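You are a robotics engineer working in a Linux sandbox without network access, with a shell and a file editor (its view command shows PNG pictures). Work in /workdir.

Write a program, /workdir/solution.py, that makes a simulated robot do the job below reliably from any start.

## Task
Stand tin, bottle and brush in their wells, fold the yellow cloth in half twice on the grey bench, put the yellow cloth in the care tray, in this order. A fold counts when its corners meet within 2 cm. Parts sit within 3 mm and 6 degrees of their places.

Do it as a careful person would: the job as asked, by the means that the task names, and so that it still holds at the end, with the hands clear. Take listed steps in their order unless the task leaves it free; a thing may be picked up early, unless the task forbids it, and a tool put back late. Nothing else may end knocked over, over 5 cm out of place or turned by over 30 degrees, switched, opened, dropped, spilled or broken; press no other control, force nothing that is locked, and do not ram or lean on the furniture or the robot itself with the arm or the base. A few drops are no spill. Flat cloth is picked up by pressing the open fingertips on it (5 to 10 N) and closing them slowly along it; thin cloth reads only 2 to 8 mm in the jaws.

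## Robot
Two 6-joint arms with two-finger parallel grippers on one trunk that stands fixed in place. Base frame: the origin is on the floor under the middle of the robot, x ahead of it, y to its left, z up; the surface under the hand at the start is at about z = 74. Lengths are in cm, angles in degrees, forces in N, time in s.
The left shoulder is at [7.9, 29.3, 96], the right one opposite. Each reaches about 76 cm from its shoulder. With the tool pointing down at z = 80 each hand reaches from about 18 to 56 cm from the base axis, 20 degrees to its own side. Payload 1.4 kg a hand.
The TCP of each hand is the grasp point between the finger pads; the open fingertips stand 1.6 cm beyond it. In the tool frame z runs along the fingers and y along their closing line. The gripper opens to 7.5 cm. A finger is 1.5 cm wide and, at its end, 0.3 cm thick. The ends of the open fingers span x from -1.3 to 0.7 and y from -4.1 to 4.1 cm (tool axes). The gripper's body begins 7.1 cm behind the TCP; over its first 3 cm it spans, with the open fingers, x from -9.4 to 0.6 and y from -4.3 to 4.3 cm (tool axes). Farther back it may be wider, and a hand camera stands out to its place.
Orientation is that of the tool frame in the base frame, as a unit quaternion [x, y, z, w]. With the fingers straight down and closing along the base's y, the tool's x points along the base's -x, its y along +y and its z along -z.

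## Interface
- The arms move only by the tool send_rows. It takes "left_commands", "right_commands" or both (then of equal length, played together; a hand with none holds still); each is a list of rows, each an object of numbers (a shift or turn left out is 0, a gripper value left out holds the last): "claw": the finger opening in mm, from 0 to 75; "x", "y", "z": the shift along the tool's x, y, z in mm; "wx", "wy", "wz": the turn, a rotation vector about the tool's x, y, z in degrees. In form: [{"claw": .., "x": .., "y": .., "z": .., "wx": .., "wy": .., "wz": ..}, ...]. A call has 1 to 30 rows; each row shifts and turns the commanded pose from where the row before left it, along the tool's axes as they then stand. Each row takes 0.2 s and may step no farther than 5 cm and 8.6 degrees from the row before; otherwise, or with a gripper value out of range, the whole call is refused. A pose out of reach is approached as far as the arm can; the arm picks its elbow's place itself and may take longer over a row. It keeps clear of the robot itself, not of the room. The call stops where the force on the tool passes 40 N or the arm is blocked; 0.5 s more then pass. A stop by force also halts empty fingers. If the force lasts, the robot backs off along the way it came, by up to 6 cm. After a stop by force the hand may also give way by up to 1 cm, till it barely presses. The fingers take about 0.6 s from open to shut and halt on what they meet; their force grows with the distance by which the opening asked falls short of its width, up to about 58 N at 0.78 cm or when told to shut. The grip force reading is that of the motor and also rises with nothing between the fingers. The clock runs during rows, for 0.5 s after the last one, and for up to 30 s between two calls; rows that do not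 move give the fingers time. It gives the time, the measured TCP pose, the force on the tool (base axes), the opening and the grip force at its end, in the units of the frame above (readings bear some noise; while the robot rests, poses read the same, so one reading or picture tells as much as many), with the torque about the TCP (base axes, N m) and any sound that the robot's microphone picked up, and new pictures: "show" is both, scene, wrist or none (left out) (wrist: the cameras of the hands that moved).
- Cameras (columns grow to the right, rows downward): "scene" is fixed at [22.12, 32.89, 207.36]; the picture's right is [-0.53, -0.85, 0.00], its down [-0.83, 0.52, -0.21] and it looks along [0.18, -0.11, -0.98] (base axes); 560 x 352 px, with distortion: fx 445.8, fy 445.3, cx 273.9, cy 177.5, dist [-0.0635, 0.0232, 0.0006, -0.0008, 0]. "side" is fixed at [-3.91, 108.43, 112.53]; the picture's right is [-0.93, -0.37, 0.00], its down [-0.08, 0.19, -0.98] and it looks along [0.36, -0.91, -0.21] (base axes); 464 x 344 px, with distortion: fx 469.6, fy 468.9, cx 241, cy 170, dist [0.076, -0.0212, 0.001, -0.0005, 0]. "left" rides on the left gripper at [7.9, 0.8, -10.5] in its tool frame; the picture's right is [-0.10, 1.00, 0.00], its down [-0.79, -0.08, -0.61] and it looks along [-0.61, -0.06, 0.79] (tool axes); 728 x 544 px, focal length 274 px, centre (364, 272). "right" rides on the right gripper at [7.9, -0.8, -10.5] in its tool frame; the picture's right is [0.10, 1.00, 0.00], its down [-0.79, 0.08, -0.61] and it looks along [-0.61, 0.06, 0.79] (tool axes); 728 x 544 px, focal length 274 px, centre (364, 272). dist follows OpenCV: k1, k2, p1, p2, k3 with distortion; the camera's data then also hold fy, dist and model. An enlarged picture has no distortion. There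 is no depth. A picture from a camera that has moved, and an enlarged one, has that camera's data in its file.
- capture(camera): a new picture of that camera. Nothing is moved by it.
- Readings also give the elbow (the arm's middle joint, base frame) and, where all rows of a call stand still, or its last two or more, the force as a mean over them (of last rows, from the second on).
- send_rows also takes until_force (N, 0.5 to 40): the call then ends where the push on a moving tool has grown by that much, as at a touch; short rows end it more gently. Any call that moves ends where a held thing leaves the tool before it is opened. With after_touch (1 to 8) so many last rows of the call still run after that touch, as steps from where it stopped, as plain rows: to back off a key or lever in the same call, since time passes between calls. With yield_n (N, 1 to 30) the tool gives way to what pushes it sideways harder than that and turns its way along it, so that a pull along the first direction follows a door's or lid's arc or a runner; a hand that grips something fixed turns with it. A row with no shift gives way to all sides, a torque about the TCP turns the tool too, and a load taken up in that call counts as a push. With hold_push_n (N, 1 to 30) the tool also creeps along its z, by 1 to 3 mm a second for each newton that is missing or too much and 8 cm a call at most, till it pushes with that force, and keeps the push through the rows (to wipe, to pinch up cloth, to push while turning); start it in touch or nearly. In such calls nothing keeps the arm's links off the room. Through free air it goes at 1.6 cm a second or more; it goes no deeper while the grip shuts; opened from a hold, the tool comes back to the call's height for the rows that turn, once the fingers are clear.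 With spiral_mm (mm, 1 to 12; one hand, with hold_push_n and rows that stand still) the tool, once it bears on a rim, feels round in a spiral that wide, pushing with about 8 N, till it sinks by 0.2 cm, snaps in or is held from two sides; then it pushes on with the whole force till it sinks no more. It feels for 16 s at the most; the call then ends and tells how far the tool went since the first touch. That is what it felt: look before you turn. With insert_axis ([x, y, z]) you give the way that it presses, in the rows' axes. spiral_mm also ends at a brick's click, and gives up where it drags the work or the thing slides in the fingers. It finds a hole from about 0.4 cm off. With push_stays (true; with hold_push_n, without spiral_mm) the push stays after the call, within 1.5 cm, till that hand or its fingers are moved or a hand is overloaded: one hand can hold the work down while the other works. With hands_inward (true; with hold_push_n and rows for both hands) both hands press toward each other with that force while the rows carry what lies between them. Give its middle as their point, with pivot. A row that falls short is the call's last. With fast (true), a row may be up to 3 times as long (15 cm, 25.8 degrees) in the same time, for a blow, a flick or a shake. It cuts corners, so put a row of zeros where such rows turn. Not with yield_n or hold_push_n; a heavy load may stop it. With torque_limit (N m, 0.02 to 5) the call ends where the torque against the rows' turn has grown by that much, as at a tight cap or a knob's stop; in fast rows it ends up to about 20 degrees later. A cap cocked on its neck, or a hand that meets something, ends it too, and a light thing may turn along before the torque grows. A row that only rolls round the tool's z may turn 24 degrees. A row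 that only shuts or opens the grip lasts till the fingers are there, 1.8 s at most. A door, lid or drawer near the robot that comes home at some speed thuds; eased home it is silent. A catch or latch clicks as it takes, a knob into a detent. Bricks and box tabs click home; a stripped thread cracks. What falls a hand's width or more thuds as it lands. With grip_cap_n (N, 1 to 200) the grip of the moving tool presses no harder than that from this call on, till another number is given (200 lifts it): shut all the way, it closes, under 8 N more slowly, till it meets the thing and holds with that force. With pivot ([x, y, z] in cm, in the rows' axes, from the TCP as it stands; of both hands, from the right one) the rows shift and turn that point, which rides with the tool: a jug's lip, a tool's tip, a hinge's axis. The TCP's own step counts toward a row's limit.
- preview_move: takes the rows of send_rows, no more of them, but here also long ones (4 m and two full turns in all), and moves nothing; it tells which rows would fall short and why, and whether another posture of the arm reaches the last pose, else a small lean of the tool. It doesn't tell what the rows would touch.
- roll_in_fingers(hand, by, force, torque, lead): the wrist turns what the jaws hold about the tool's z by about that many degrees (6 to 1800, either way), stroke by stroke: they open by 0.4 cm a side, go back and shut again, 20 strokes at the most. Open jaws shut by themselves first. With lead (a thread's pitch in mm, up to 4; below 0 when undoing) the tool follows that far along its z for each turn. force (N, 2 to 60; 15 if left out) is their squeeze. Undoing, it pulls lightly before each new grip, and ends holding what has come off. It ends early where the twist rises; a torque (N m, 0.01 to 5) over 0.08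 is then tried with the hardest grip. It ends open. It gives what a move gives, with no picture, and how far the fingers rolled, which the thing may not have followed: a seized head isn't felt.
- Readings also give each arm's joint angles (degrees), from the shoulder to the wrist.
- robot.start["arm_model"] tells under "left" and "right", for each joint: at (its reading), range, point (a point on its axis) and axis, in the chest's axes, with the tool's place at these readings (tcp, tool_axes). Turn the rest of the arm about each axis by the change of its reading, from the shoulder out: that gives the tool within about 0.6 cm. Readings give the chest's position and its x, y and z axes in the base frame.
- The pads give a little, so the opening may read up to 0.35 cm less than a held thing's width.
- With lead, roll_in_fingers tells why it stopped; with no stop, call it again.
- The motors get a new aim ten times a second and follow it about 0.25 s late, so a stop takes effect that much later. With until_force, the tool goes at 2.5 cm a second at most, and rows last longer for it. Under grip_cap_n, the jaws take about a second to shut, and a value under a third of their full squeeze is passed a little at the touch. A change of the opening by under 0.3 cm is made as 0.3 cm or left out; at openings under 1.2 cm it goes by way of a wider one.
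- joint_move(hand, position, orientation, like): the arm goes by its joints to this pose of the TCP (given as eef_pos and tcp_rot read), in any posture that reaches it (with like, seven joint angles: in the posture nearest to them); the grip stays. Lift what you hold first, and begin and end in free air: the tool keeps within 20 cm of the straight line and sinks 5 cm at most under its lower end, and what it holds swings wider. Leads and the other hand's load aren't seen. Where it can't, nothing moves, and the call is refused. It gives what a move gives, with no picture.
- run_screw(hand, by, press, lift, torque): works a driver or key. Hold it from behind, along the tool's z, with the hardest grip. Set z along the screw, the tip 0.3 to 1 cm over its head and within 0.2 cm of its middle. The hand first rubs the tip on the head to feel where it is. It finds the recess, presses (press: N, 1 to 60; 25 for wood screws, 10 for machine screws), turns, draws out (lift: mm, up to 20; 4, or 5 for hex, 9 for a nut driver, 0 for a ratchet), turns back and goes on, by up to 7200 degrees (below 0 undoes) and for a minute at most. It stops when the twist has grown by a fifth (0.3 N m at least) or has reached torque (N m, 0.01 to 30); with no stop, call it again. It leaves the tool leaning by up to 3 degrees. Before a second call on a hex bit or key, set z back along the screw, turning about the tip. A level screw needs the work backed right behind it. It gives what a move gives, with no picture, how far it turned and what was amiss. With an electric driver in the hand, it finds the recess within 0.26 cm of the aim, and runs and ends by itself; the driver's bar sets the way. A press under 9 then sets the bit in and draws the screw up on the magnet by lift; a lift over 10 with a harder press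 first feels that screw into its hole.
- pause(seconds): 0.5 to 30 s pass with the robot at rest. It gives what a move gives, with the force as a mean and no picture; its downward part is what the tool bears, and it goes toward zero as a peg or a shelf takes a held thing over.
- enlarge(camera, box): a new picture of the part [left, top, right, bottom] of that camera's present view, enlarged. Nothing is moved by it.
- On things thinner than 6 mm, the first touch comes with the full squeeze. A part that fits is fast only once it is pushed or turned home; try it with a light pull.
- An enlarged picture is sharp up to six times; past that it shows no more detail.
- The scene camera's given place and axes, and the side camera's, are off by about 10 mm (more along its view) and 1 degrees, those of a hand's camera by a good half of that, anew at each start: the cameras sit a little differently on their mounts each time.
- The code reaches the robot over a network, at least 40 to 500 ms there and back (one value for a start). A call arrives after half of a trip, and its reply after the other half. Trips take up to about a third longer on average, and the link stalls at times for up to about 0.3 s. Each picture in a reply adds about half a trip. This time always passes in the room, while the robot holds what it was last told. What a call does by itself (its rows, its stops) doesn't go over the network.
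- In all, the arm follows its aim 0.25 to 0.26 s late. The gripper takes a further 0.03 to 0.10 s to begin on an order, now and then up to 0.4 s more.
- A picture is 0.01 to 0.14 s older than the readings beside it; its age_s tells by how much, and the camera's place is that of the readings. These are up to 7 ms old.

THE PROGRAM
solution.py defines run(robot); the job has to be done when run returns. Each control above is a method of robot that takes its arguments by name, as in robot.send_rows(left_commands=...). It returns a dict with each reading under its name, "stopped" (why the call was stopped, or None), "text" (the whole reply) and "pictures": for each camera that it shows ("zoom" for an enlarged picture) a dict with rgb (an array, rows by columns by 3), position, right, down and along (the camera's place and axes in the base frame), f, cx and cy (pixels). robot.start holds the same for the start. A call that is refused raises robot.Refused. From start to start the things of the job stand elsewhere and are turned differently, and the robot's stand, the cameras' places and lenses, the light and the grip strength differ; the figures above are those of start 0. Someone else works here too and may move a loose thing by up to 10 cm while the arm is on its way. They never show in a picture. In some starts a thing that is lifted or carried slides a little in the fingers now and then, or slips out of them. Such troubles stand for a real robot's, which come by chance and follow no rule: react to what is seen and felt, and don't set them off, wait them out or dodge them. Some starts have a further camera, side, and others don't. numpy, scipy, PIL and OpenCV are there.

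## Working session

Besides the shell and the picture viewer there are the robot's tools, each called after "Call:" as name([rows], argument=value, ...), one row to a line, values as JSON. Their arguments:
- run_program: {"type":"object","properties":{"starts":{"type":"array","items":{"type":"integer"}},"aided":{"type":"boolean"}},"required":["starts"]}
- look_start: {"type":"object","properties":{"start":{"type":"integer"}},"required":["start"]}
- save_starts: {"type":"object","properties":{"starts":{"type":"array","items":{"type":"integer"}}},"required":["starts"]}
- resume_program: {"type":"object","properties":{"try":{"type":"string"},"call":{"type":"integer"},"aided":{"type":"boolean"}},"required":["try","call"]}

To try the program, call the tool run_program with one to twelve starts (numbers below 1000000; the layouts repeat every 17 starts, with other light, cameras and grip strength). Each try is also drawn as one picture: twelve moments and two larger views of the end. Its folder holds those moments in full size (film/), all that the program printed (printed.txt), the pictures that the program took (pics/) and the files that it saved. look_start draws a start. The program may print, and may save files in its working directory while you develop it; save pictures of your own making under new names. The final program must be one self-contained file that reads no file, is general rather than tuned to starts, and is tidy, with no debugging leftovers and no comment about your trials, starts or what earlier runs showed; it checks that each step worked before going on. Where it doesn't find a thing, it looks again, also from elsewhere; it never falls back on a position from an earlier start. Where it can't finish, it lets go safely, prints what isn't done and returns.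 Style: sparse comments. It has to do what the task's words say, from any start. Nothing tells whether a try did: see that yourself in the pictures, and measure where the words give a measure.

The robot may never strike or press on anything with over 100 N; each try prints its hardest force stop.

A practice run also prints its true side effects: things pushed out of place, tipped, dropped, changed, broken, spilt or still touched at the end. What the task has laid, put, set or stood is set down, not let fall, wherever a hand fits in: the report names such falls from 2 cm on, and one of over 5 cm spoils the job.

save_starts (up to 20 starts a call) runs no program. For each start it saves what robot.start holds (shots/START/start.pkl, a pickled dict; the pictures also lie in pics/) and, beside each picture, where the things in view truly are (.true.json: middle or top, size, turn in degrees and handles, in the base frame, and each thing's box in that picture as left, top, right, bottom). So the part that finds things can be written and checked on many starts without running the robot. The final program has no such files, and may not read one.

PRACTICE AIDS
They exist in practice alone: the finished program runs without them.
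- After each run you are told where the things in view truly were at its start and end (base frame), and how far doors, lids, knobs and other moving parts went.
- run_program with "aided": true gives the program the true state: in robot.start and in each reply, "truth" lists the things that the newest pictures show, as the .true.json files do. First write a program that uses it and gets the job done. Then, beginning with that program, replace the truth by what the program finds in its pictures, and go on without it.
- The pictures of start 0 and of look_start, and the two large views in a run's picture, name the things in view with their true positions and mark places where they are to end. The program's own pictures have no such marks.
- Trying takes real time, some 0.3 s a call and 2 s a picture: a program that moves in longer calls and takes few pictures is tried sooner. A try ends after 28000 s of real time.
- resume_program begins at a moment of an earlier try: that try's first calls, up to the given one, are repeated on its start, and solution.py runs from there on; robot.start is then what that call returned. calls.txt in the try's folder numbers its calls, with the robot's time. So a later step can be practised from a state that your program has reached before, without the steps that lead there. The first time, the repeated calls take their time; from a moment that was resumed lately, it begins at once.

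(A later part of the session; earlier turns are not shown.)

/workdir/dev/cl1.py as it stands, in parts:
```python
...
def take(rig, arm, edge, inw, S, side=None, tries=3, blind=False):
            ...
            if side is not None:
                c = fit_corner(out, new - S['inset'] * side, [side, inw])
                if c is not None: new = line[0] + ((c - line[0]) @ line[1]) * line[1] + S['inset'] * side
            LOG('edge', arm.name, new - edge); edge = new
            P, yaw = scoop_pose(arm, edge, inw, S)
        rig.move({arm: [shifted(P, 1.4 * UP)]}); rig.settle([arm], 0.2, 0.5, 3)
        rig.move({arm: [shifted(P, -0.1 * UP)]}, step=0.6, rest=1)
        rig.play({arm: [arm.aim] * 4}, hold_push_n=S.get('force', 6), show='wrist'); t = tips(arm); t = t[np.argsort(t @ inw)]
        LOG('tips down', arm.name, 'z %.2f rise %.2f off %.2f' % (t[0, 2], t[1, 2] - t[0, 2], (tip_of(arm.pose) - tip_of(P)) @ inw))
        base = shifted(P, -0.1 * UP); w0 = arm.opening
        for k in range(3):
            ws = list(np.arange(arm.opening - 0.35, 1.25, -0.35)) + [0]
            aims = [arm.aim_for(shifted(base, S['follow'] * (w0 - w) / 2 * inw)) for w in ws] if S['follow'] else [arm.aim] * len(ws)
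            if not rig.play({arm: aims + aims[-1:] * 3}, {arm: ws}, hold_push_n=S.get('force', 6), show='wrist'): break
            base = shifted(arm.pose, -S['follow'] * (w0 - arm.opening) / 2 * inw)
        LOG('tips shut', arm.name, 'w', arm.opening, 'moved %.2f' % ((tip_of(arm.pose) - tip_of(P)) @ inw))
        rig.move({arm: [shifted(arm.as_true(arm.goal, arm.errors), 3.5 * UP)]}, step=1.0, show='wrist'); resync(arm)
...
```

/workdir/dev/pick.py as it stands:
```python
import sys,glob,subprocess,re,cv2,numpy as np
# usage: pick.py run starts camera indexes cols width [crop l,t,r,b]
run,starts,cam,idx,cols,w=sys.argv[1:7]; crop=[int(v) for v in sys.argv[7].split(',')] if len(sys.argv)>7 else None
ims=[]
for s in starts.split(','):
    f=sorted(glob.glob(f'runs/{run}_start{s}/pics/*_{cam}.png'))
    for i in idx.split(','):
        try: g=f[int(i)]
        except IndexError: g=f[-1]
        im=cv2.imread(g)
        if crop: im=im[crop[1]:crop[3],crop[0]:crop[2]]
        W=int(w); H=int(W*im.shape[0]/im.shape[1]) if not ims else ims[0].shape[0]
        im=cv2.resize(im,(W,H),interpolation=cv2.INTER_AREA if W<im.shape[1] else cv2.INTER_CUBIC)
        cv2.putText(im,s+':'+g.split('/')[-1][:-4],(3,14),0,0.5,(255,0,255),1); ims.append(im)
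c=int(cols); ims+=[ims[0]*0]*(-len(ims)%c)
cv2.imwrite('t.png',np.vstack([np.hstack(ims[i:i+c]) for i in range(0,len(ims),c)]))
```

Call:
run_program(starts=[0,1,2,3,4,5,6,7,8,9,10,11], aided=true)

```text
start 0: the program ran to its end; ended at 207 s after 156 calls; force stops 0; side effects: none; picture: runs/012_start0/film.png
truly, at the start (base frame, cm): green wax tin middle [28.4, 0.7, 75.2], turned -108.0 degrees; wooden polishing brush middle [29.3, -17.4, 75.4], turned 47.0 degrees; leather cream bottle middle [30.2, -25.4, 77.4], turned -87.0 degrees; yellow cloth middle [41.6, 27.6, 74.1], its own corners [[28.5, 45.5, 74.1], [23.9, 15.6, 74.1], [53.9, 10.4, 74.1], [58.4, 40.3, 74.1]], 100% lying open; grey bench top [63.8, 0.3, 74.0], turned -90.0 degrees; care tray top [47.5, -7.0, 74.6], turned -90.0 degrees; wooden care tray middle [47.5, -14.2, 75.2], turned -90.0 degrees
truly, at the end (base frame, cm): green wax tin middle [28.4, 0.7, 75.2], turned -108.0 degrees; wooden polishing brush middle [29.3, -17.4, 75.4], turned 47.0 degrees; leather cream bottle middle [30.2, -25.4, 77.4], turned -87.0 degrees; yellow cloth middle [45.1, -7.2, 75.3], its own corners [[51.6, 1.8, 75.5], [50.7, 0.0, 75.3], [50.3, -0.9, 75.5], [51.8, 1.7, 74.7]], 27% lying open; grey bench top [63.8, 0.3, 74.0], turned -90.0 degrees; care tray top [47.5, -7.0, 74.6], turned -90.0 degrees; wooden care tray middle [47.5, -14.2, 75.2], turned -90.0 degrees

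start 1: the program ran to its end; ended at 95 s after 70 calls; force stops 0; side effects: ck cloth is still touched; picture: runs/012_start1/film.png
truly, at the start (base frame, cm): green wax tin middle [38.7, -9.0, 75.2], turned -86.0 degrees; wooden polishing brush middle [40.3, -30.0, 75.4], turned 2.0 degrees; leather cream bottle middle [38.3, -39.3, 77.4], turned -66.0 degrees; yellow cloth middle [53.2, 15.3, 74.1], its own corners [[37.3, 30.7, 74.1], [37.8, 0.5, 74.1], [68.2, 0.4, 74.1], [67.6, 30.7, 74.1]], 100% lying open; grey bench top [73.7, -9.7, 74.0], turned -90.0 degrees; care tray top [57.5, -17.0, 74.6], turned -90.0 degrees; wooden care tray middle [57.5, -24.2, 75.2], turned -90.0 degrees
truly, at the end (base frame, cm): green wax tin middle [38.7, -9.0, 75.2], turned -86.0 degrees; wooden polishing brush middle [40.3, -30.0, 75.4], turned 2.0 degrees; leather cream bottle middle [38.3, -39.3, 77.4], turned -66.0 degrees; yellow cloth middle [40.1, 14.4, 75.5], its own corners [[28.0, 29.7, 79.9], [26.8, 1.4, 80.3], [53.5, -1.3, 74.1], [54.9, 29.0, 74.1]], 92% lying open; grey bench top [73.7, -9.7, 74.0], turned -90.0 degrees; care tray top [57.5, -17.0, 74.6], turned -90.0 degrees; wooden care tray middle [57.5, -24.2, 75.2], turned -90.0 degrees; rolled leather strap middle [55.0, 20.3, 48.1], turned -90.0 degrees

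start 2: the program ran to its end; ended at 110 s after 77 calls; force stops 0; side effects: ck cloth is still touched; picture: runs/012_start2/film.png
truly, at the start (base frame, cm): green wax tin middle [35.9, -5.9, 75.2], turned -87.0 degrees; wooden polishing brush middle [34.9, -18.1, 75.4], turned 150.0 degrees; leather cream bottle middle [33.8, -34.1, 77.4], turned -108.0 degrees; yellow cloth middle [53.1, 21.5, 74.1], its own corners [[38.0, 37.8, 74.1], [36.9, 7.5, 74.1], [67.3, 5.8, 74.1], [68.4, 36.1, 74.1]], 100% lying open; grey bench top [68.7, -4.7, 74.0], turned -90.0 degrees; care tray top [52.5, -12.0, 74.6], turned -90.0 degrees; wooden care tray middle [52.5, -19.2, 75.2], turned -90.0 degrees
truly, at the end (base frame, cm): green wax tin middle [35.9, -5.9, 75.2], turned -87.0 degrees; wooden polishing brush middle [34.9, -18.1, 75.4], turned 150.0 degrees; leather cream bottle middle [33.8, -34.1, 77.4], turned -108.0 degrees; yellow cloth middle [48.0, 22.7, 74.4], its own corners [[31.2, 35.0, 74.5], [32.9, 8.2, 74.1], [63.3, 8.5, 74.1], [61.3, 38.6, 74.1]], 97% lying open; grey bench top [68.7, -4.7, 74.0], turned -90.0 degrees; care tray top [52.5, -12.0, 74.6], turned -90.0 degrees; brown mailer front wall middle [48.5, -4.7, 47.1], turned to 0.0 degrees (shut 90.0, open 0.0); wooden care tray middle [52.5, -19.2, 75.2], turned -90.0 degrees; brown mailer middle [57.0, -4.7, 47.1], turned -90.0 degrees; brown mailer right front ear middle [48.6, -15.6, 47.1], turned to -0.0 degrees (shut 90.0, open 0.0)
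truly, parts that move: brown mailer right front ear turns from 90 (shut) to 0 (open) degrees: -0 at the start, -0 to -0 on the way, -0 at the end; brown mailer front wall turns from 90 (shut) to 0 (open) degrees: 0 at the start, 0 to 0 on the way, 0 at the end

start 3: the program ran to its end; ended at 251 s after 146 calls; force stops 0; side effects: none; picture: runs/012_start3/film.png
truly, at the start (base frame, cm): green wax tin middle [37.1, -15.5, 75.2], turned -101.0 degrees; wooden polishing brush middle [39.1, -28.6, 75.4], turned -126.0 degrees; leather cream bottle middle [42.6, -36.1, 77.4], turned -73.0 degrees; yellow cloth middle [54.0, 18.8, 74.1], its own corners [[37.0, 33.1, 74.1], [39.7, 2.9, 74.1], [70.0, 5.0, 74.1], [67.3, 35.2, 74.1]], 100% lying open; grey bench top [73.7, -9.7, 74.0], turned -90.0 degrees; care tray top [57.5, -17.0, 74.6], turned -90.0 degrees; wooden care tray middle [57.5, -24.2, 75.2], turned -90.0 degrees
truly, at the end (base frame, cm): green wax tin middle [37.1, -15.5, 75.2], turned -101.0 degrees; wooden polishing brush middle [39.1, -28.6, 75.4], turned -126.0 degrees; leather cream bottle middle [42.6, -36.1, 77.4], turned -73.0 degrees; yellow cloth middle [57.8, -17.3, 75.3], its own corners [[66.3, -12.6, 76.9], [62.5, -15.1, 74.7], [66.9, -11.6, 74.7], [65.8, -11.2, 74.8]], 27% lying open; grey bench top [73.7, -9.7, 74.0], turned -90.0 degrees; care tray top [57.5, -17.0, 74.6], turned -90.0 degrees; glue brush middle [14.2, 70.6, 76.3], turned -170.0 degrees; white charger middle [27.7, 81.8, 86.6], turned -90.0 degrees; crusted glue pot middle [-8.1, 79.6, 81.3], turned 180.0 degrees; glue-caked board middle [-8.3, 79.6, 77.0], turned -179.0 degrees; wooden care tray middle [57.5, -24.2, 75.2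], turned -90.0 degrees

start 4: the program ran to its end; ended at 235 s after 144 calls; force stops 0; side effects: none; picture: runs/012_start4/film.png
truly, at the start (base frame, cm): green wax tin middle [39.8, -11.7, 75.2], turned -80.0 degrees; wooden polishing brush middle [40.3, -25.4, 75.4], turned -136.0 degrees; leather cream bottle middle [42.4, -36.7, 77.4], turned -73.0 degrees; yellow cloth middle [53.2, 19.4, 74.1], its own corners [[37.5, 35.1, 74.1], [37.6, 4.8, 74.1], [67.9, 4.3, 74.1], [67.9, 34.5, 74.1]], 100% lying open; grey bench top [73.7, -9.7, 74.0], turned -90.0 degrees; care tray top [57.5, -17.0, 74.6], turned -90.0 degrees; wooden care tray middle [57.5, -24.2, 75.2], turned -90.0 degrees
truly, at the end (base frame, cm): green wax tin middle [39.8, -11.7, 75.2], turned -80.0 degrees; wooden polishing brush middle [40.3, -25.4, 75.4], turned -136.0 degrees; leather cream bottle middle [42.4, -36.7, 77.4], turned -73.0 degrees; yellow cloth middle [56.4, -14.8, 75.4], its own corners [[63.1, -6.3, 76.9], [56.2, -11.1, 75.3], [65.2, -21.0, 74.7], [58.5, -6.3, 78.0]], 32% lying open; grey bench top [73.7, -9.7, 74.0], turned -90.0 degrees; care tray top [57.5, -17.0, 74.6], turned -90.0 degrees; glue brush middle [14.2, 70.6, 76.3], turned -170.0 degrees; white charger middle [27.7, 81.8, 86.6], turned -90.0 degrees; crusted glue pot middle [-8.1, 79.6, 81.3], turned 180.0 degrees; wooden care tray middle [57.5, -24.2, 75.2], turned -90.0 degrees; glue-caked board middle [-8.3, 79.6, 77.0], turned -179.0 degrees

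start 5: the program crashed; ended at 61 s after 56 calls; force stops 0; side effects: ck cloth is still touched; picture: runs/012_start5/film.png
truly, at the start (base frame, cm): green wax tin middle [39.3, -16.3, 75.2], turned -105.0 degrees; wooden polishing brush middle [40.0, -29.9, 75.4], turned 47.0 degrees; leather cream bottle middle [40.9, -39.4, 77.4], turned -84.0 degrees; yellow cloth middle [54.2, 11.4, 74.1], its own corners [[38.5, 27.0, 74.1], [38.6, -3.2, 74.1], [69.0, -3.7, 74.1], [68.9, 26.6, 74.1]], 100% lying open; grey bench top [73.7, -9.7, 74.0], turned -90.0 degrees; care tray top [57.5, -17.0, 74.6], turned -90.0 degrees
truly, at the end (base frame, cm): green wax tin middle [39.3, -16.3, 75.2], turned -105.0 degrees; wooden polishing brush middle [40.0, -29.9, 75.4], turned 47.0 degrees; leather cream bottle middle [40.9, -39.4, 77.4], turned -84.0 degrees; yellow cloth middle [52.4, 12.3, 74.3], its own corners [[40.5, 26.6, 75.3], [37.2, -2.1, 74.1], [67.6, -2.3, 74.1], [66.0, 28.0, 74.1]], 98% lying open; grey bench top [73.7, -9.7, 74.0], turned -90.0 degrees; care tray top [57.5, -17.0, 74.6], turned -90.0 degrees; rolled leather strap middle [55.0, 20.3, 48.1], turned -90.0 degrees
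Traceback (most recent call last):
  File "solution.py", line 942, in run
    m = fold1(rig, V)
  File "solution.py", line 864, in fold1
    yaws[R], pr, _ = take(rig, R, K[1] - inset * e, inw, S, -e)
                     ~~~~^^^^^^^^^^^^^^^^^^^^^^^^^^^^^^^^^^^^^^
  File "solution.py", line 820, in take
    rig.jump(arm, carried(arm, P[:3, :3], tip_of(P) + 13 * UP))
    ~~~~~~~~^^^^^^^^^^^^^^^^^^^^^^^^^^^^^^^^^^^^^^^^^^^^^^^^^^^
  File "solution.py", line 578, in jump
    self.note(self.robot.joint_move(hand=arm.name, position=read[:3, 3].tolist(), like=[float(a) for a in like],
              ~~~~~~~~~~~~~~~~~~~~~^^^^^^^^^^^^^^^^^^^^^^^^^^^^^^^^^^^^^^^^^^^^^^^^^^^^^^^^^^^^^^^^^^^^^^^^^^^^^
  File "solution.py", line 757, in call
    t = _time.time(); r = getattr(s.r, name)(**kw); s.n += 1; s.last = r
                          ~~~~~~~~~~~~~~~~~~^^^^^^
Refused: it found no way there; nothing moved

start 6: the program ran to its end; ended at 217 s after 141 calls; force stops 0; side effects: none; picture: runs/012_start6/film.png
truly, at the start (base frame, cm): green wax tin middle [35.3, -5.2, 75.2], turned -113.0 degrees; wooden polishing brush middle [34.1, -18.5, 75.4], turned -114.0 degrees; leather cream bottle middle [36.0, -28.0, 77.4], turned -86.0 degrees; yellow cloth middle [53.0, 25.0, 74.1], its own corners [[33.6, 35.8, 74.1], [42.0, 6.7, 74.1], [71.3, 14.5, 74.1], [63.0, 43.6, 74.1]], 100% lying open; grey bench top [68.8, 0.3, 74.0], turned -90.0 degrees; care tray top [52.5, -7.0, 74.6], turned -90.0 degrees; wooden care tray middle [52.5, -14.2, 75.2], turned -90.0 degrees
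truly, at the end (base frame, cm): green wax tin middle [35.3, -5.2, 75.2], turned -113.0 degrees; wooden polishing brush middle [34.1, -18.5, 75.4], turned -114.0 degrees; leather cream bottle middle [36.0, -28.0, 77.4], turned -86.0 degrees; yellow cloth middle [52.1, -7.0, 75.3], its own corners [[56.4, 0.2, 75.8], [58.4, 0.4, 78.1], [58.3, -1.5, 77.2], [56.3, 2.1, 74.7]], 26% lying open; grey bench top [68.8, 0.3, 74.0], turned -90.0 degrees; care tray top [52.5, -7.0, 74.6], turned -90.0 degrees

start 7: the program ran to its end; ended at 75 s after 71 calls; force stops 0; side effects: ck cloth is still touched; picture: runs/012_start7/film.png
truly, at the start (base frame, cm): green wax tin middle [39.6, -16.5, 75.2], turned -90.0 degrees; wooden polishing brush middle [39.1, -28.1, 75.4], turned 129.0 degrees; leather cream bottle middle [39.2, -36.9, 77.4], turned -101.0 degrees; yellow cloth middle [55.9, 14.1, 74.1], its own corners [[36.8, 25.4, 74.1], [44.4, -3.9, 74.1], [74.0, 3.2, 74.1], [66.4, 32.5, 74.1]], 100% lying open; grey bench top [73.7, -9.7, 74.0], turned -90.0 degrees; care tray top [57.5, -17.0, 74.6], turned -90.0 degrees
truly, at the end (base frame, cm): green wax tin middle [39.6, -16.5, 75.2], turned -90.0 degrees; wooden polishing brush middle [39.1, -28.1, 75.4], turned 129.0 degrees; leather cream bottle middle [39.2, -36.9, 77.4], turned -101.0 degrees; yellow cloth middle [49.9, 16.0, 74.5], its own corners [[35.1, 26.4, 78.5], [39.4, -1.8, 74.1], [68.6, 6.5, 74.1], [58.2, 34.9, 74.1]], 96% lying open; grey bench top [73.7, -9.7, 74.0], turned -90.0 degrees; care tray top [57.5, -17.0, 74.6], turned -90.0 degrees; wooden care tray middle [57.5, -24.2, 75.2], turned -90.0 degrees

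start 8: the program crashed; ended at 100 s after 68 calls; force stops 0; side effects: ck cloth is still touched; picture: runs/012_start8/film.png
truly, at the start (base frame, cm): green wax tin middle [38.9, -13.2, 75.2], turned -73.0 degrees; wooden polishing brush middle [37.7, -28.7, 75.4], turned -7.0 degrees; leather cream bottle middle [41.9, -38.1, 77.4], turned -104.0 degrees; yellow cloth middle [50.4, 15.3, 74.1], its own corners [[33.3, 29.5, 74.1], [36.2, -0.6, 74.1], [66.5, 1.6, 74.1], [63.7, 31.7, 74.1]], 100% lying open; grey bench top [73.7, -9.7, 74.0], turned -90.0 degrees; care tray top [57.5, -17.0, 74.6], turned -90.0 degrees; wooden care tray middle [57.5, -24.2, 75.2], turned -90.0 degrees
truly, at the end (base frame, cm): green wax tin middle [38.9, -13.2, 75.2], turned -73.0 degrees; wooden polishing brush middle [37.7, -28.7, 75.4], turned -7.0 degrees; leather cream bottle middle [41.9, -38.1, 77.4], turned -104.0 degrees; yellow cloth middle [49.1, 15.9, 74.3], its own corners [[34.4, 29.6, 76.5], [34.7, 0.7, 74.1], [65.0, 2.3, 74.1], [62.0, 32.4, 74.1]], 99% lying open; grey bench top [73.7, -9.7, 74.0], turned -90.0 degrees; care tray top [57.5, -17.0, 74.6], turned -90.0 degrees
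Traceback (most recent call last):
  File "solution.py", line 942, in run
    m = fold1(rig, V)
  File "solution.py", line 864, in fold1
    yaws[R], pr, _ = take(rig, R, K[1] - inset * e, inw, S, -e)
                     ~~~~^^^^^^^^^^^^^^^^^^^^^^^^^^^^^^^^^^^^^^
  File "solution.py", line 820, in take
    rig.jump(arm, carried(arm, P[:3, :3], tip_of(P) + 13 * UP))
    ~~~~~~~~^^^^^^^^^^^^^^^^^^^^^^^^^^^^^^^^^^^^^^^^^^^^^^^^^^^
  File "solution.py", line 578, in jump
    self.note(self.robot.joint_move(hand=arm.name, position=read[:3, 3].tolist(), like=[float(a) for a in like],
              ~~~~~~~~~~~~~~~~~~~~~^^^^^^^^^^^^^^^^^^^^^^^^^^^^^^^^^^^^^^^^^^^^^^^^^^^^^^^^^^^^^^^^^^^^^^^^^^^^^
  File "solution.py", line 757, in call
    t = _time.time(); r = getattr(s.r, name)(**kw); s.n += 1; s.last = r
                          ~~~~~~~~~~~~~~~~~~^^^^^^
Refused: it found no way there; nothing moved

start 9: the program ran to its end; ended at 108 s after 69 calls; force stops 0; side effects: ck cloth is still touched; picture: runs/012_start9/film.png
truly, at the start (base frame, cm): green wax tin middle [27.8, -16.7, 75.2], turned -108.0 degrees; wooden polishing brush middle [30.3, -30.4, 75.4], turned 147.0 degrees; leather cream bottle middle [28.3, -40.7, 77.4], turned -88.0 degrees; yellow cloth middle [46.8, 11.5, 74.1], its own corners [[34.3, 29.8, 74.1], [28.7, 0.1, 74.1], [58.5, -6.1, 74.1], [64.0, 23.6, 74.1]], 100% lying open; grey bench top [63.7, -14.7, 74.0], turned -90.0 degrees; care tray top [47.5, -22.0, 74.6], turned -90.0 degrees; wooden care tray middle [47.5, -29.2, 75.2], turned -90.0 degrees
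truly, at the end (base frame, cm): green wax tin middle [27.8, -16.7, 75.2], turned -108.0 degrees; wooden polishing brush middle [30.3, -30.4, 75.4], turned 147.0 degrees; leather cream bottle middle [28.3, -40.7, 77.4], turned -88.0 degrees; yellow cloth middle [31.0, 16.1, 75.5], its own corners [[20.4, 32.4, 81.0], [19.0, 3.7, 79.5], [43.1, -0.6, 74.1], [47.0, 29.4, 74.1]], 91% lying open; grey bench top [63.7, -14.7, 74.0], turned -90.0 degrees; care tray top [47.5, -22.0, 74.6], turned -90.0 degrees; glue brush middle [4.2, 65.6, 76.3], turned -170.0 degrees; rolled leather strap middle [45.0, 15.3, 48.1], turned -90.0 degrees

start 10: the program ran to its end; ended at 222 s after 147 calls; force stops 0; side effects: none; picture: runs/012_start10/film.png
truly, at the start (base frame, cm): green wax tin middle [32.2, -11.1, 75.2], turned -94.0 degrees; wooden polishing brush middle [33.9, -24.1, 75.4], turned 65.0 degrees; leather cream bottle middle [33.9, -32.2, 77.4], turned -118.0 degrees; yellow cloth middle [47.7, 21.5, 74.1], its own corners [[38.1, 41.4, 74.1], [28.2, 12.8, 74.1], [56.7, 2.4, 74.1], [66.6, 31.0, 74.1]], 100% lying open; grey bench top [68.7, -4.7, 74.0], turned -90.0 degrees; care tray top [52.5, -12.0, 74.6], turned -90.0 degrees; wooden care tray middle [52.5, -19.2, 75.2], turned -90.0 degrees
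truly, at the end (base frame, cm): green wax tin middle [32.2, -11.1, 75.2], turned -94.0 degrees; wooden polishing brush middle [33.9, -24.1, 75.4], turned 65.0 degrees; leather cream bottle middle [33.9, -32.2, 77.4], turned -118.0 degrees; yellow cloth middle [52.5, -11.1, 75.3], its own corners [[60.6, -4.0, 74.7], [58.6, -3.0, 75.2], [58.0, -5.9, 76.0], [59.7, -3.3, 74.7]], 27% lying open; grey bench top [68.7, -4.7, 74.0], turned -90.0 degrees; care tray top [52.5, -12.0, 74.6], turned -90.0 degrees; wooden care tray middle [52.5, -19.2, 75.2], turned -90.0 degrees
truly, parts that move: brown mailer front wall turns from 90 (shut) to 0 (open) degrees: 0 at the start, 0 to 0 on the way, 0 at the end

start 11: the program ran to its end; ended at 99 s after 70 calls; force stops 0; side effects: ck cloth is still touched; picture: runs/012_start11/film.png
truly, at the start (base frame, cm): green wax tin middle [40.8, -14.8, 75.2], turned -110.0 degrees; wooden polishing brush middle [39.9, -28.7, 75.4], turned -38.0 degrees; leather cream bottle middle [39.5, -38.2, 77.4], turned -64.0 degrees; yellow cloth middle [56.2, 13.7, 74.1], its own corners [[39.7, 28.5, 74.1], [41.4, -1.7, 74.1], [71.8, -0.5, 74.1], [70.0, 29.7, 74.1]], 100% lying open; grey bench top [73.7, -9.7, 74.0], turned -90.0 degrees; care tray top [57.5, -17.0, 74.6], turned -90.0 degrees; wooden care tray middle [57.5, -24.2, 75.2], turned -90.0 degrees
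truly, at the end (base frame, cm): green wax tin middle [39.4, -8.8, 75.2], turned -107.0 degrees; wooden polishing brush middle [39.9, -28.7, 75.4], turned -38.0 degrees; leather cream bottle middle [39.5, -38.2, 77.4], turned -64.0 degrees; yellow cloth middle [51.4, 13.3, 74.5], its own corners [[36.7, 27.8, 75.7], [35.9, 1.2, 76.9], [65.0, -2.5, 74.1], [66.5, 27.8, 74.1]], 96% lying open; grey bench top [73.7, -9.7, 74.0], turned -90.0 degrees; care tray top [57.5, -17.0, 74.6], turned -90.0 degrees; rolled leather strap middle [55.0, 20.3, 48.1], turned -90.0 degrees; wooden care tray middle [57.5, -24.2, 75.2], turned -90.0 degrees
```

```bash
cd /workdir; cat > dev/sum.sh <<'E'
#!/bin/bash
# sum.sh run pattern [starts]
r=$1; p=$2; shift; shift
ss="$@"; [ -z "$ss" ] && ss=$(ls -d runs/${r}_start* | sed 's/.*start//' | sort -n)
for s in $ss; do echo "== $s"; grep -E "$p" runs/${r}_start$s/dbg.txt | sed -e "s/  */ /g; s/'//g" | cut -c1-170; done
E
chmod +x dev/sum.sh; dev/sum.sh 012 "^tips|^TAKE|GAPS|UNFIN|far seen" | sed -e 's/TAKE \([a-z]*\) \([0-9]\) {depth: \([0-9.]*\), gap: [0-9.]*, rise: \([0-9.]*\).*} w/T\2 d\3 r\4 ->/; s/tips down //; s/tips shut [a-z]* //' | awk '/^(left|right) z/{printf "%s ",$0; next} /^w /{printf "%s ",$0; next} {print}'
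```

```text
== 0
left z 74.30 rise 0.13 off -0.07 w 0.0 moved 0.17 T0 d3.0 r0.12 -> 0.0
left z 74.30 rise 0.10 off -0.21 w 0.36 moved 0.46 T1 d3.0 r0.12 -> 0.26
right z 74.71 rise 0.13 off -0.01 w 0.19 moved 0.55 T0 d3.0 r0.12 -> 0.19
far seen - true left [-0.44 -0.57]
far seen - true right [0.24 0.72]
GAPS1 [-0.02 0.4 0.5 -1.25 -0.87 1.7 ] lower moved [2.95 0.55]
left z 74.42 rise 0.42 off -0.08 w 0.26 moved 1.13 T0 d3.4 r0.4 -> 0.26
GAPS_fold2 [-0.09 -0.3 0.7 -1.44 0.84 0.9 -2.07 1.62 1.2 ] max 2.8
left z 74.38 rise 0.64 off -0.06 w 0.31 moved 1.78 T0 d3.5 r0.6 -> 0.31
GAPS_moved [-0.09 -0.3 0.7 -1.44 0.97 0.9 -2.08 2.06 1.1 ] max 3.1
right z 74.62 rise 0.66 off 0.04 w 0.62 moved 2.77 T0 d3.5 r0.6 -> 0.29
GAPS_tray [-0.2 -0.1 1.5 -1.17 1.69 1.3 -1.6 2.58 1.5 ] max 3.1
== 1
left z 73.97 rise 0.14 off 0.04 w 0.45 moved 0.84 T0 d3.4 r0.12 -> 0.18
right z 74.15 rise 0.15 off 0.10 w 0.22 moved 0.65 T0 d3.4 r0.12 -> 0.21
far seen - true left [-0.56 -0.36]
UNFINISHED far corner
== 2
left z 73.57 rise 0.11 off -0.17 w 0.08 moved 0.38 T0 d3.0 r0.12 -> 0.05
left z 73.59 rise 0.13 off 0.06 w 0.13 moved 0.89 T1 d3.0 r0.12 -> 0.13
right z 75.10 rise 0.15 off 0.07 w 3.41 moved 0.05 T0 d3.0 r0.12 -> 3.4
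UNFINISHED far corner
== 3
left z 73.88 rise 0.11 off -0.17 w 0.28 moved 0.88 T0 d3.4 r0.12 -> 0.22
right z 74.41 rise 0.15 off -0.03 w 0.28 moved 0.81 T0 d3.4 r0.12 -> 0.28
far seen - true left [-0.38 0.08]
far seen - true right [0.39 0.69]
GAPS1 [ 0.17 0.51 1.8 -1.08 -0.46 1.6 ] lower moved [1.25 0.45]
left z 74.05 rise 0.05 off 0.02 w 0.78 moved 0.29 TAKE left 0 {centre: 1, depth: 3.7, gap: 3.7, rise: 0, follow: 0, force: 6} w 0.28
GAPS_fold2 [ 0.8 0.08 0.8 -2.67 5.87 0.2 1.21 1.02 0.1 ] max 6.8
left z 73.94 rise 0.62 off -0.08 w 0.7 moved 1.72 T0 d4.5 r0.6 -> 0.59
GAPS_moved [ 0.46 0.39 1.5 -3.41 5.54 0.1 1.21 0.88 0.1 ] max 6.3
right z 74.18 rise 0.69 off 0.20 w 0.78 moved 2.91 T0 d4.5 r0.6 -> 0.73
GAPS_tray [ 0.36 1.3 2.9 -3.66 4.38 0.7 1.06 0.22 0.7 ] max 5.6
== 4
left z 73.91 rise 0.12 off -0.16 w 0.18 moved 0.76 T0 d3.0 r0.12 -> 0.18
right z 74.21 rise 0.15 off -0.07 w 0.2 moved 0.60 T0 d3.0 r0.12 -> 0.2
far seen - true left [-0.13 0.14]
far seen - true right [-0.11 0.22]
GAPS1 [-0.72 1.13 1.8 -2.67 -0.47 1.8 ] lower moved [0.44 0.26]
left z 74.25 rise 0.45 off 0.06 w 0.2 moved 0.82 T0 d3.4 r0.4 -> 0.2
GAPS_fold2 [ 1.29 1.79 2.9 -3.87 5.66 0.9 4.62 16.83 0.1 ] max 17.5
left z 74.20 rise 0.64 off 0.02 w 0.24 moved 1.33 T0 d3.5 r0.6 -> 0.23
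GAPS_moved [ 1.97 1.93 3. -3.79 6.15 1.1 5.71 16.7 0.1 ] max 17.9
right z 74.11 rise 0.66 off -0.07 w 0.24 moved 2.67 T0 d3.5 r0.6 -> 0.23
GAPS_tray [ 4.59 0.21 2.9 -2.61 4.69 1.3 5.74 14.99 0.7 ] max 16.5
== 5
left z 73.81 rise 0.12 off -0.04 w 0.22 moved 0.82 T0 d3.4 r0.12 -> 0.22
== 6
left z 73.84 rise 0.09 off -0.37 w 0.14 moved 0.09 T0 d3.0 r0.12 -> 0.14
right z 74.42 rise 0.15 off 0.02 w 0.17 moved 1.07 T0 d3.0 r0.12 -> 0.17
far seen - true left [-0.35 -0.1 ]
far seen - true right [0.41 0.43]
GAPS1 [-0.91 2.26 2.8 0.08 0.5 0.2 ] lower moved [0.15 0.15]
left z 73.83 rise 0.30 off -0.10 w 0.27 moved 1.13 T0 d3.4 r0.3 -> 0.27
GAPS_fold2 [0.13 1.7 1.2 2.71 0.45 1.8 0.46 3.29 4.1 ] max 5.2
left z 73.82 rise 0.64 off 0.02 w 0.51 moved 1.80 T0 d3.5 r0.6 -> 0.31
GAPS_moved [0.13 1.78 1.2 2.52 0.66 1.8 0.86 3.01 3.5 ] max 4.7
right z 74.39 rise 0.66 off -0.06 w 0.48 moved 3.04 T0 d3.5 r0.6 -> 0.44
GAPS_tray [0.14 1.87 1.8 2.13 1.41 4.1 2.07 3.3 3.2 ] max 4.8
== 7
left z 73.87 rise 0.11 off -0.18 w 0.22 moved 0.87 T0 d3.4 r0.12 -> 0.22
right z 84.07 rise 0.35 off 2.18 w 3.8 moved 2.04 T0 d3.4 r0.12 -> 3.8
UNFINISHED far corner
== 8
left z 73.82 rise 0.09 off -0.33 w 0.0 moved 0.10 T0 d3.0 r0.12 -> 0.0
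left z 73.80 rise 0.10 off -0.24 w 0.17 moved 0.53 T1 d3.0 r0.12 -> 0.17
== 9
left z 73.92 rise 0.13 off -0.03 w 0.32 moved 0.76 T0 d3.4 r0.12 -> 0.17
right z 73.99 rise 0.12 off -0.06 w 0.23 moved 0.47 T0 d3.4 r0.12 -> 0.23
far seen - true left [-1.04 -0.15]
UNFINISHED far corner
== 10
left z 73.68 rise 0.10 off -0.31 w 0.18 moved 0.30 T0 d3.0 r0.12 -> 0.18
right z 74.30 rise 0.13 off 0.00 w 0.26 moved 0.38 T0 d3.0 r0.12 -> 0.26
far seen - true left [-0.47 -0.5 ]
far seen - true right [-0.3 0.21]
GAPS1 [-1.65 0.7 1.3 -0.77 -0.45 1.2 ] lower moved [1.3 0.34]
left z 73.78 rise 0.33 off -0.04 w 0.26 moved 0.83 T0 d3.4 r0.3 -> 0.26
GAPS_fold2 [ 0.62 0.51 0.1 -1.62 -2.4 0.1 -1.78 0.92 2.3 ] max 4.0
left z 73.70 rise 0.62 off 0.01 w 0.29 moved 1.47 T0 d3.5 r0.6 -> 0.29
GAPS_moved [ 0.59 0.73 0.1 -1.13 -1.15 0.7 -2.02 1.7 1.7 ] max 3.3
right z 74.00 rise 0.59 off -0.45 w 0.58 moved 2.61 T0 d3.5 r0.6 -> 0.27
GAPS_tray [ 0.77 0.69 0.7 -1.04 -0.29 1.2 -2.11 2.62 2. ] max 3.5
== 11
left z 73.81 rise 0.16 off 0.01 w 0.55 moved 0.34 T0 d3.4 r0.12 -> 0.18
right z 74.01 rise 0.13 off -0.07 w 0.2 moved 0.50 T0 d3.4 r0.12 -> 0.2
UNFINISHED far corner
```

```bash
cd /workdir; ls runs/012_start0/pics/*zoom.png | wc -l; python dev/pick.py 012 0,3,4,6,10 zoom 3,5,6,7,8,9 6 310
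```

```text
17
```

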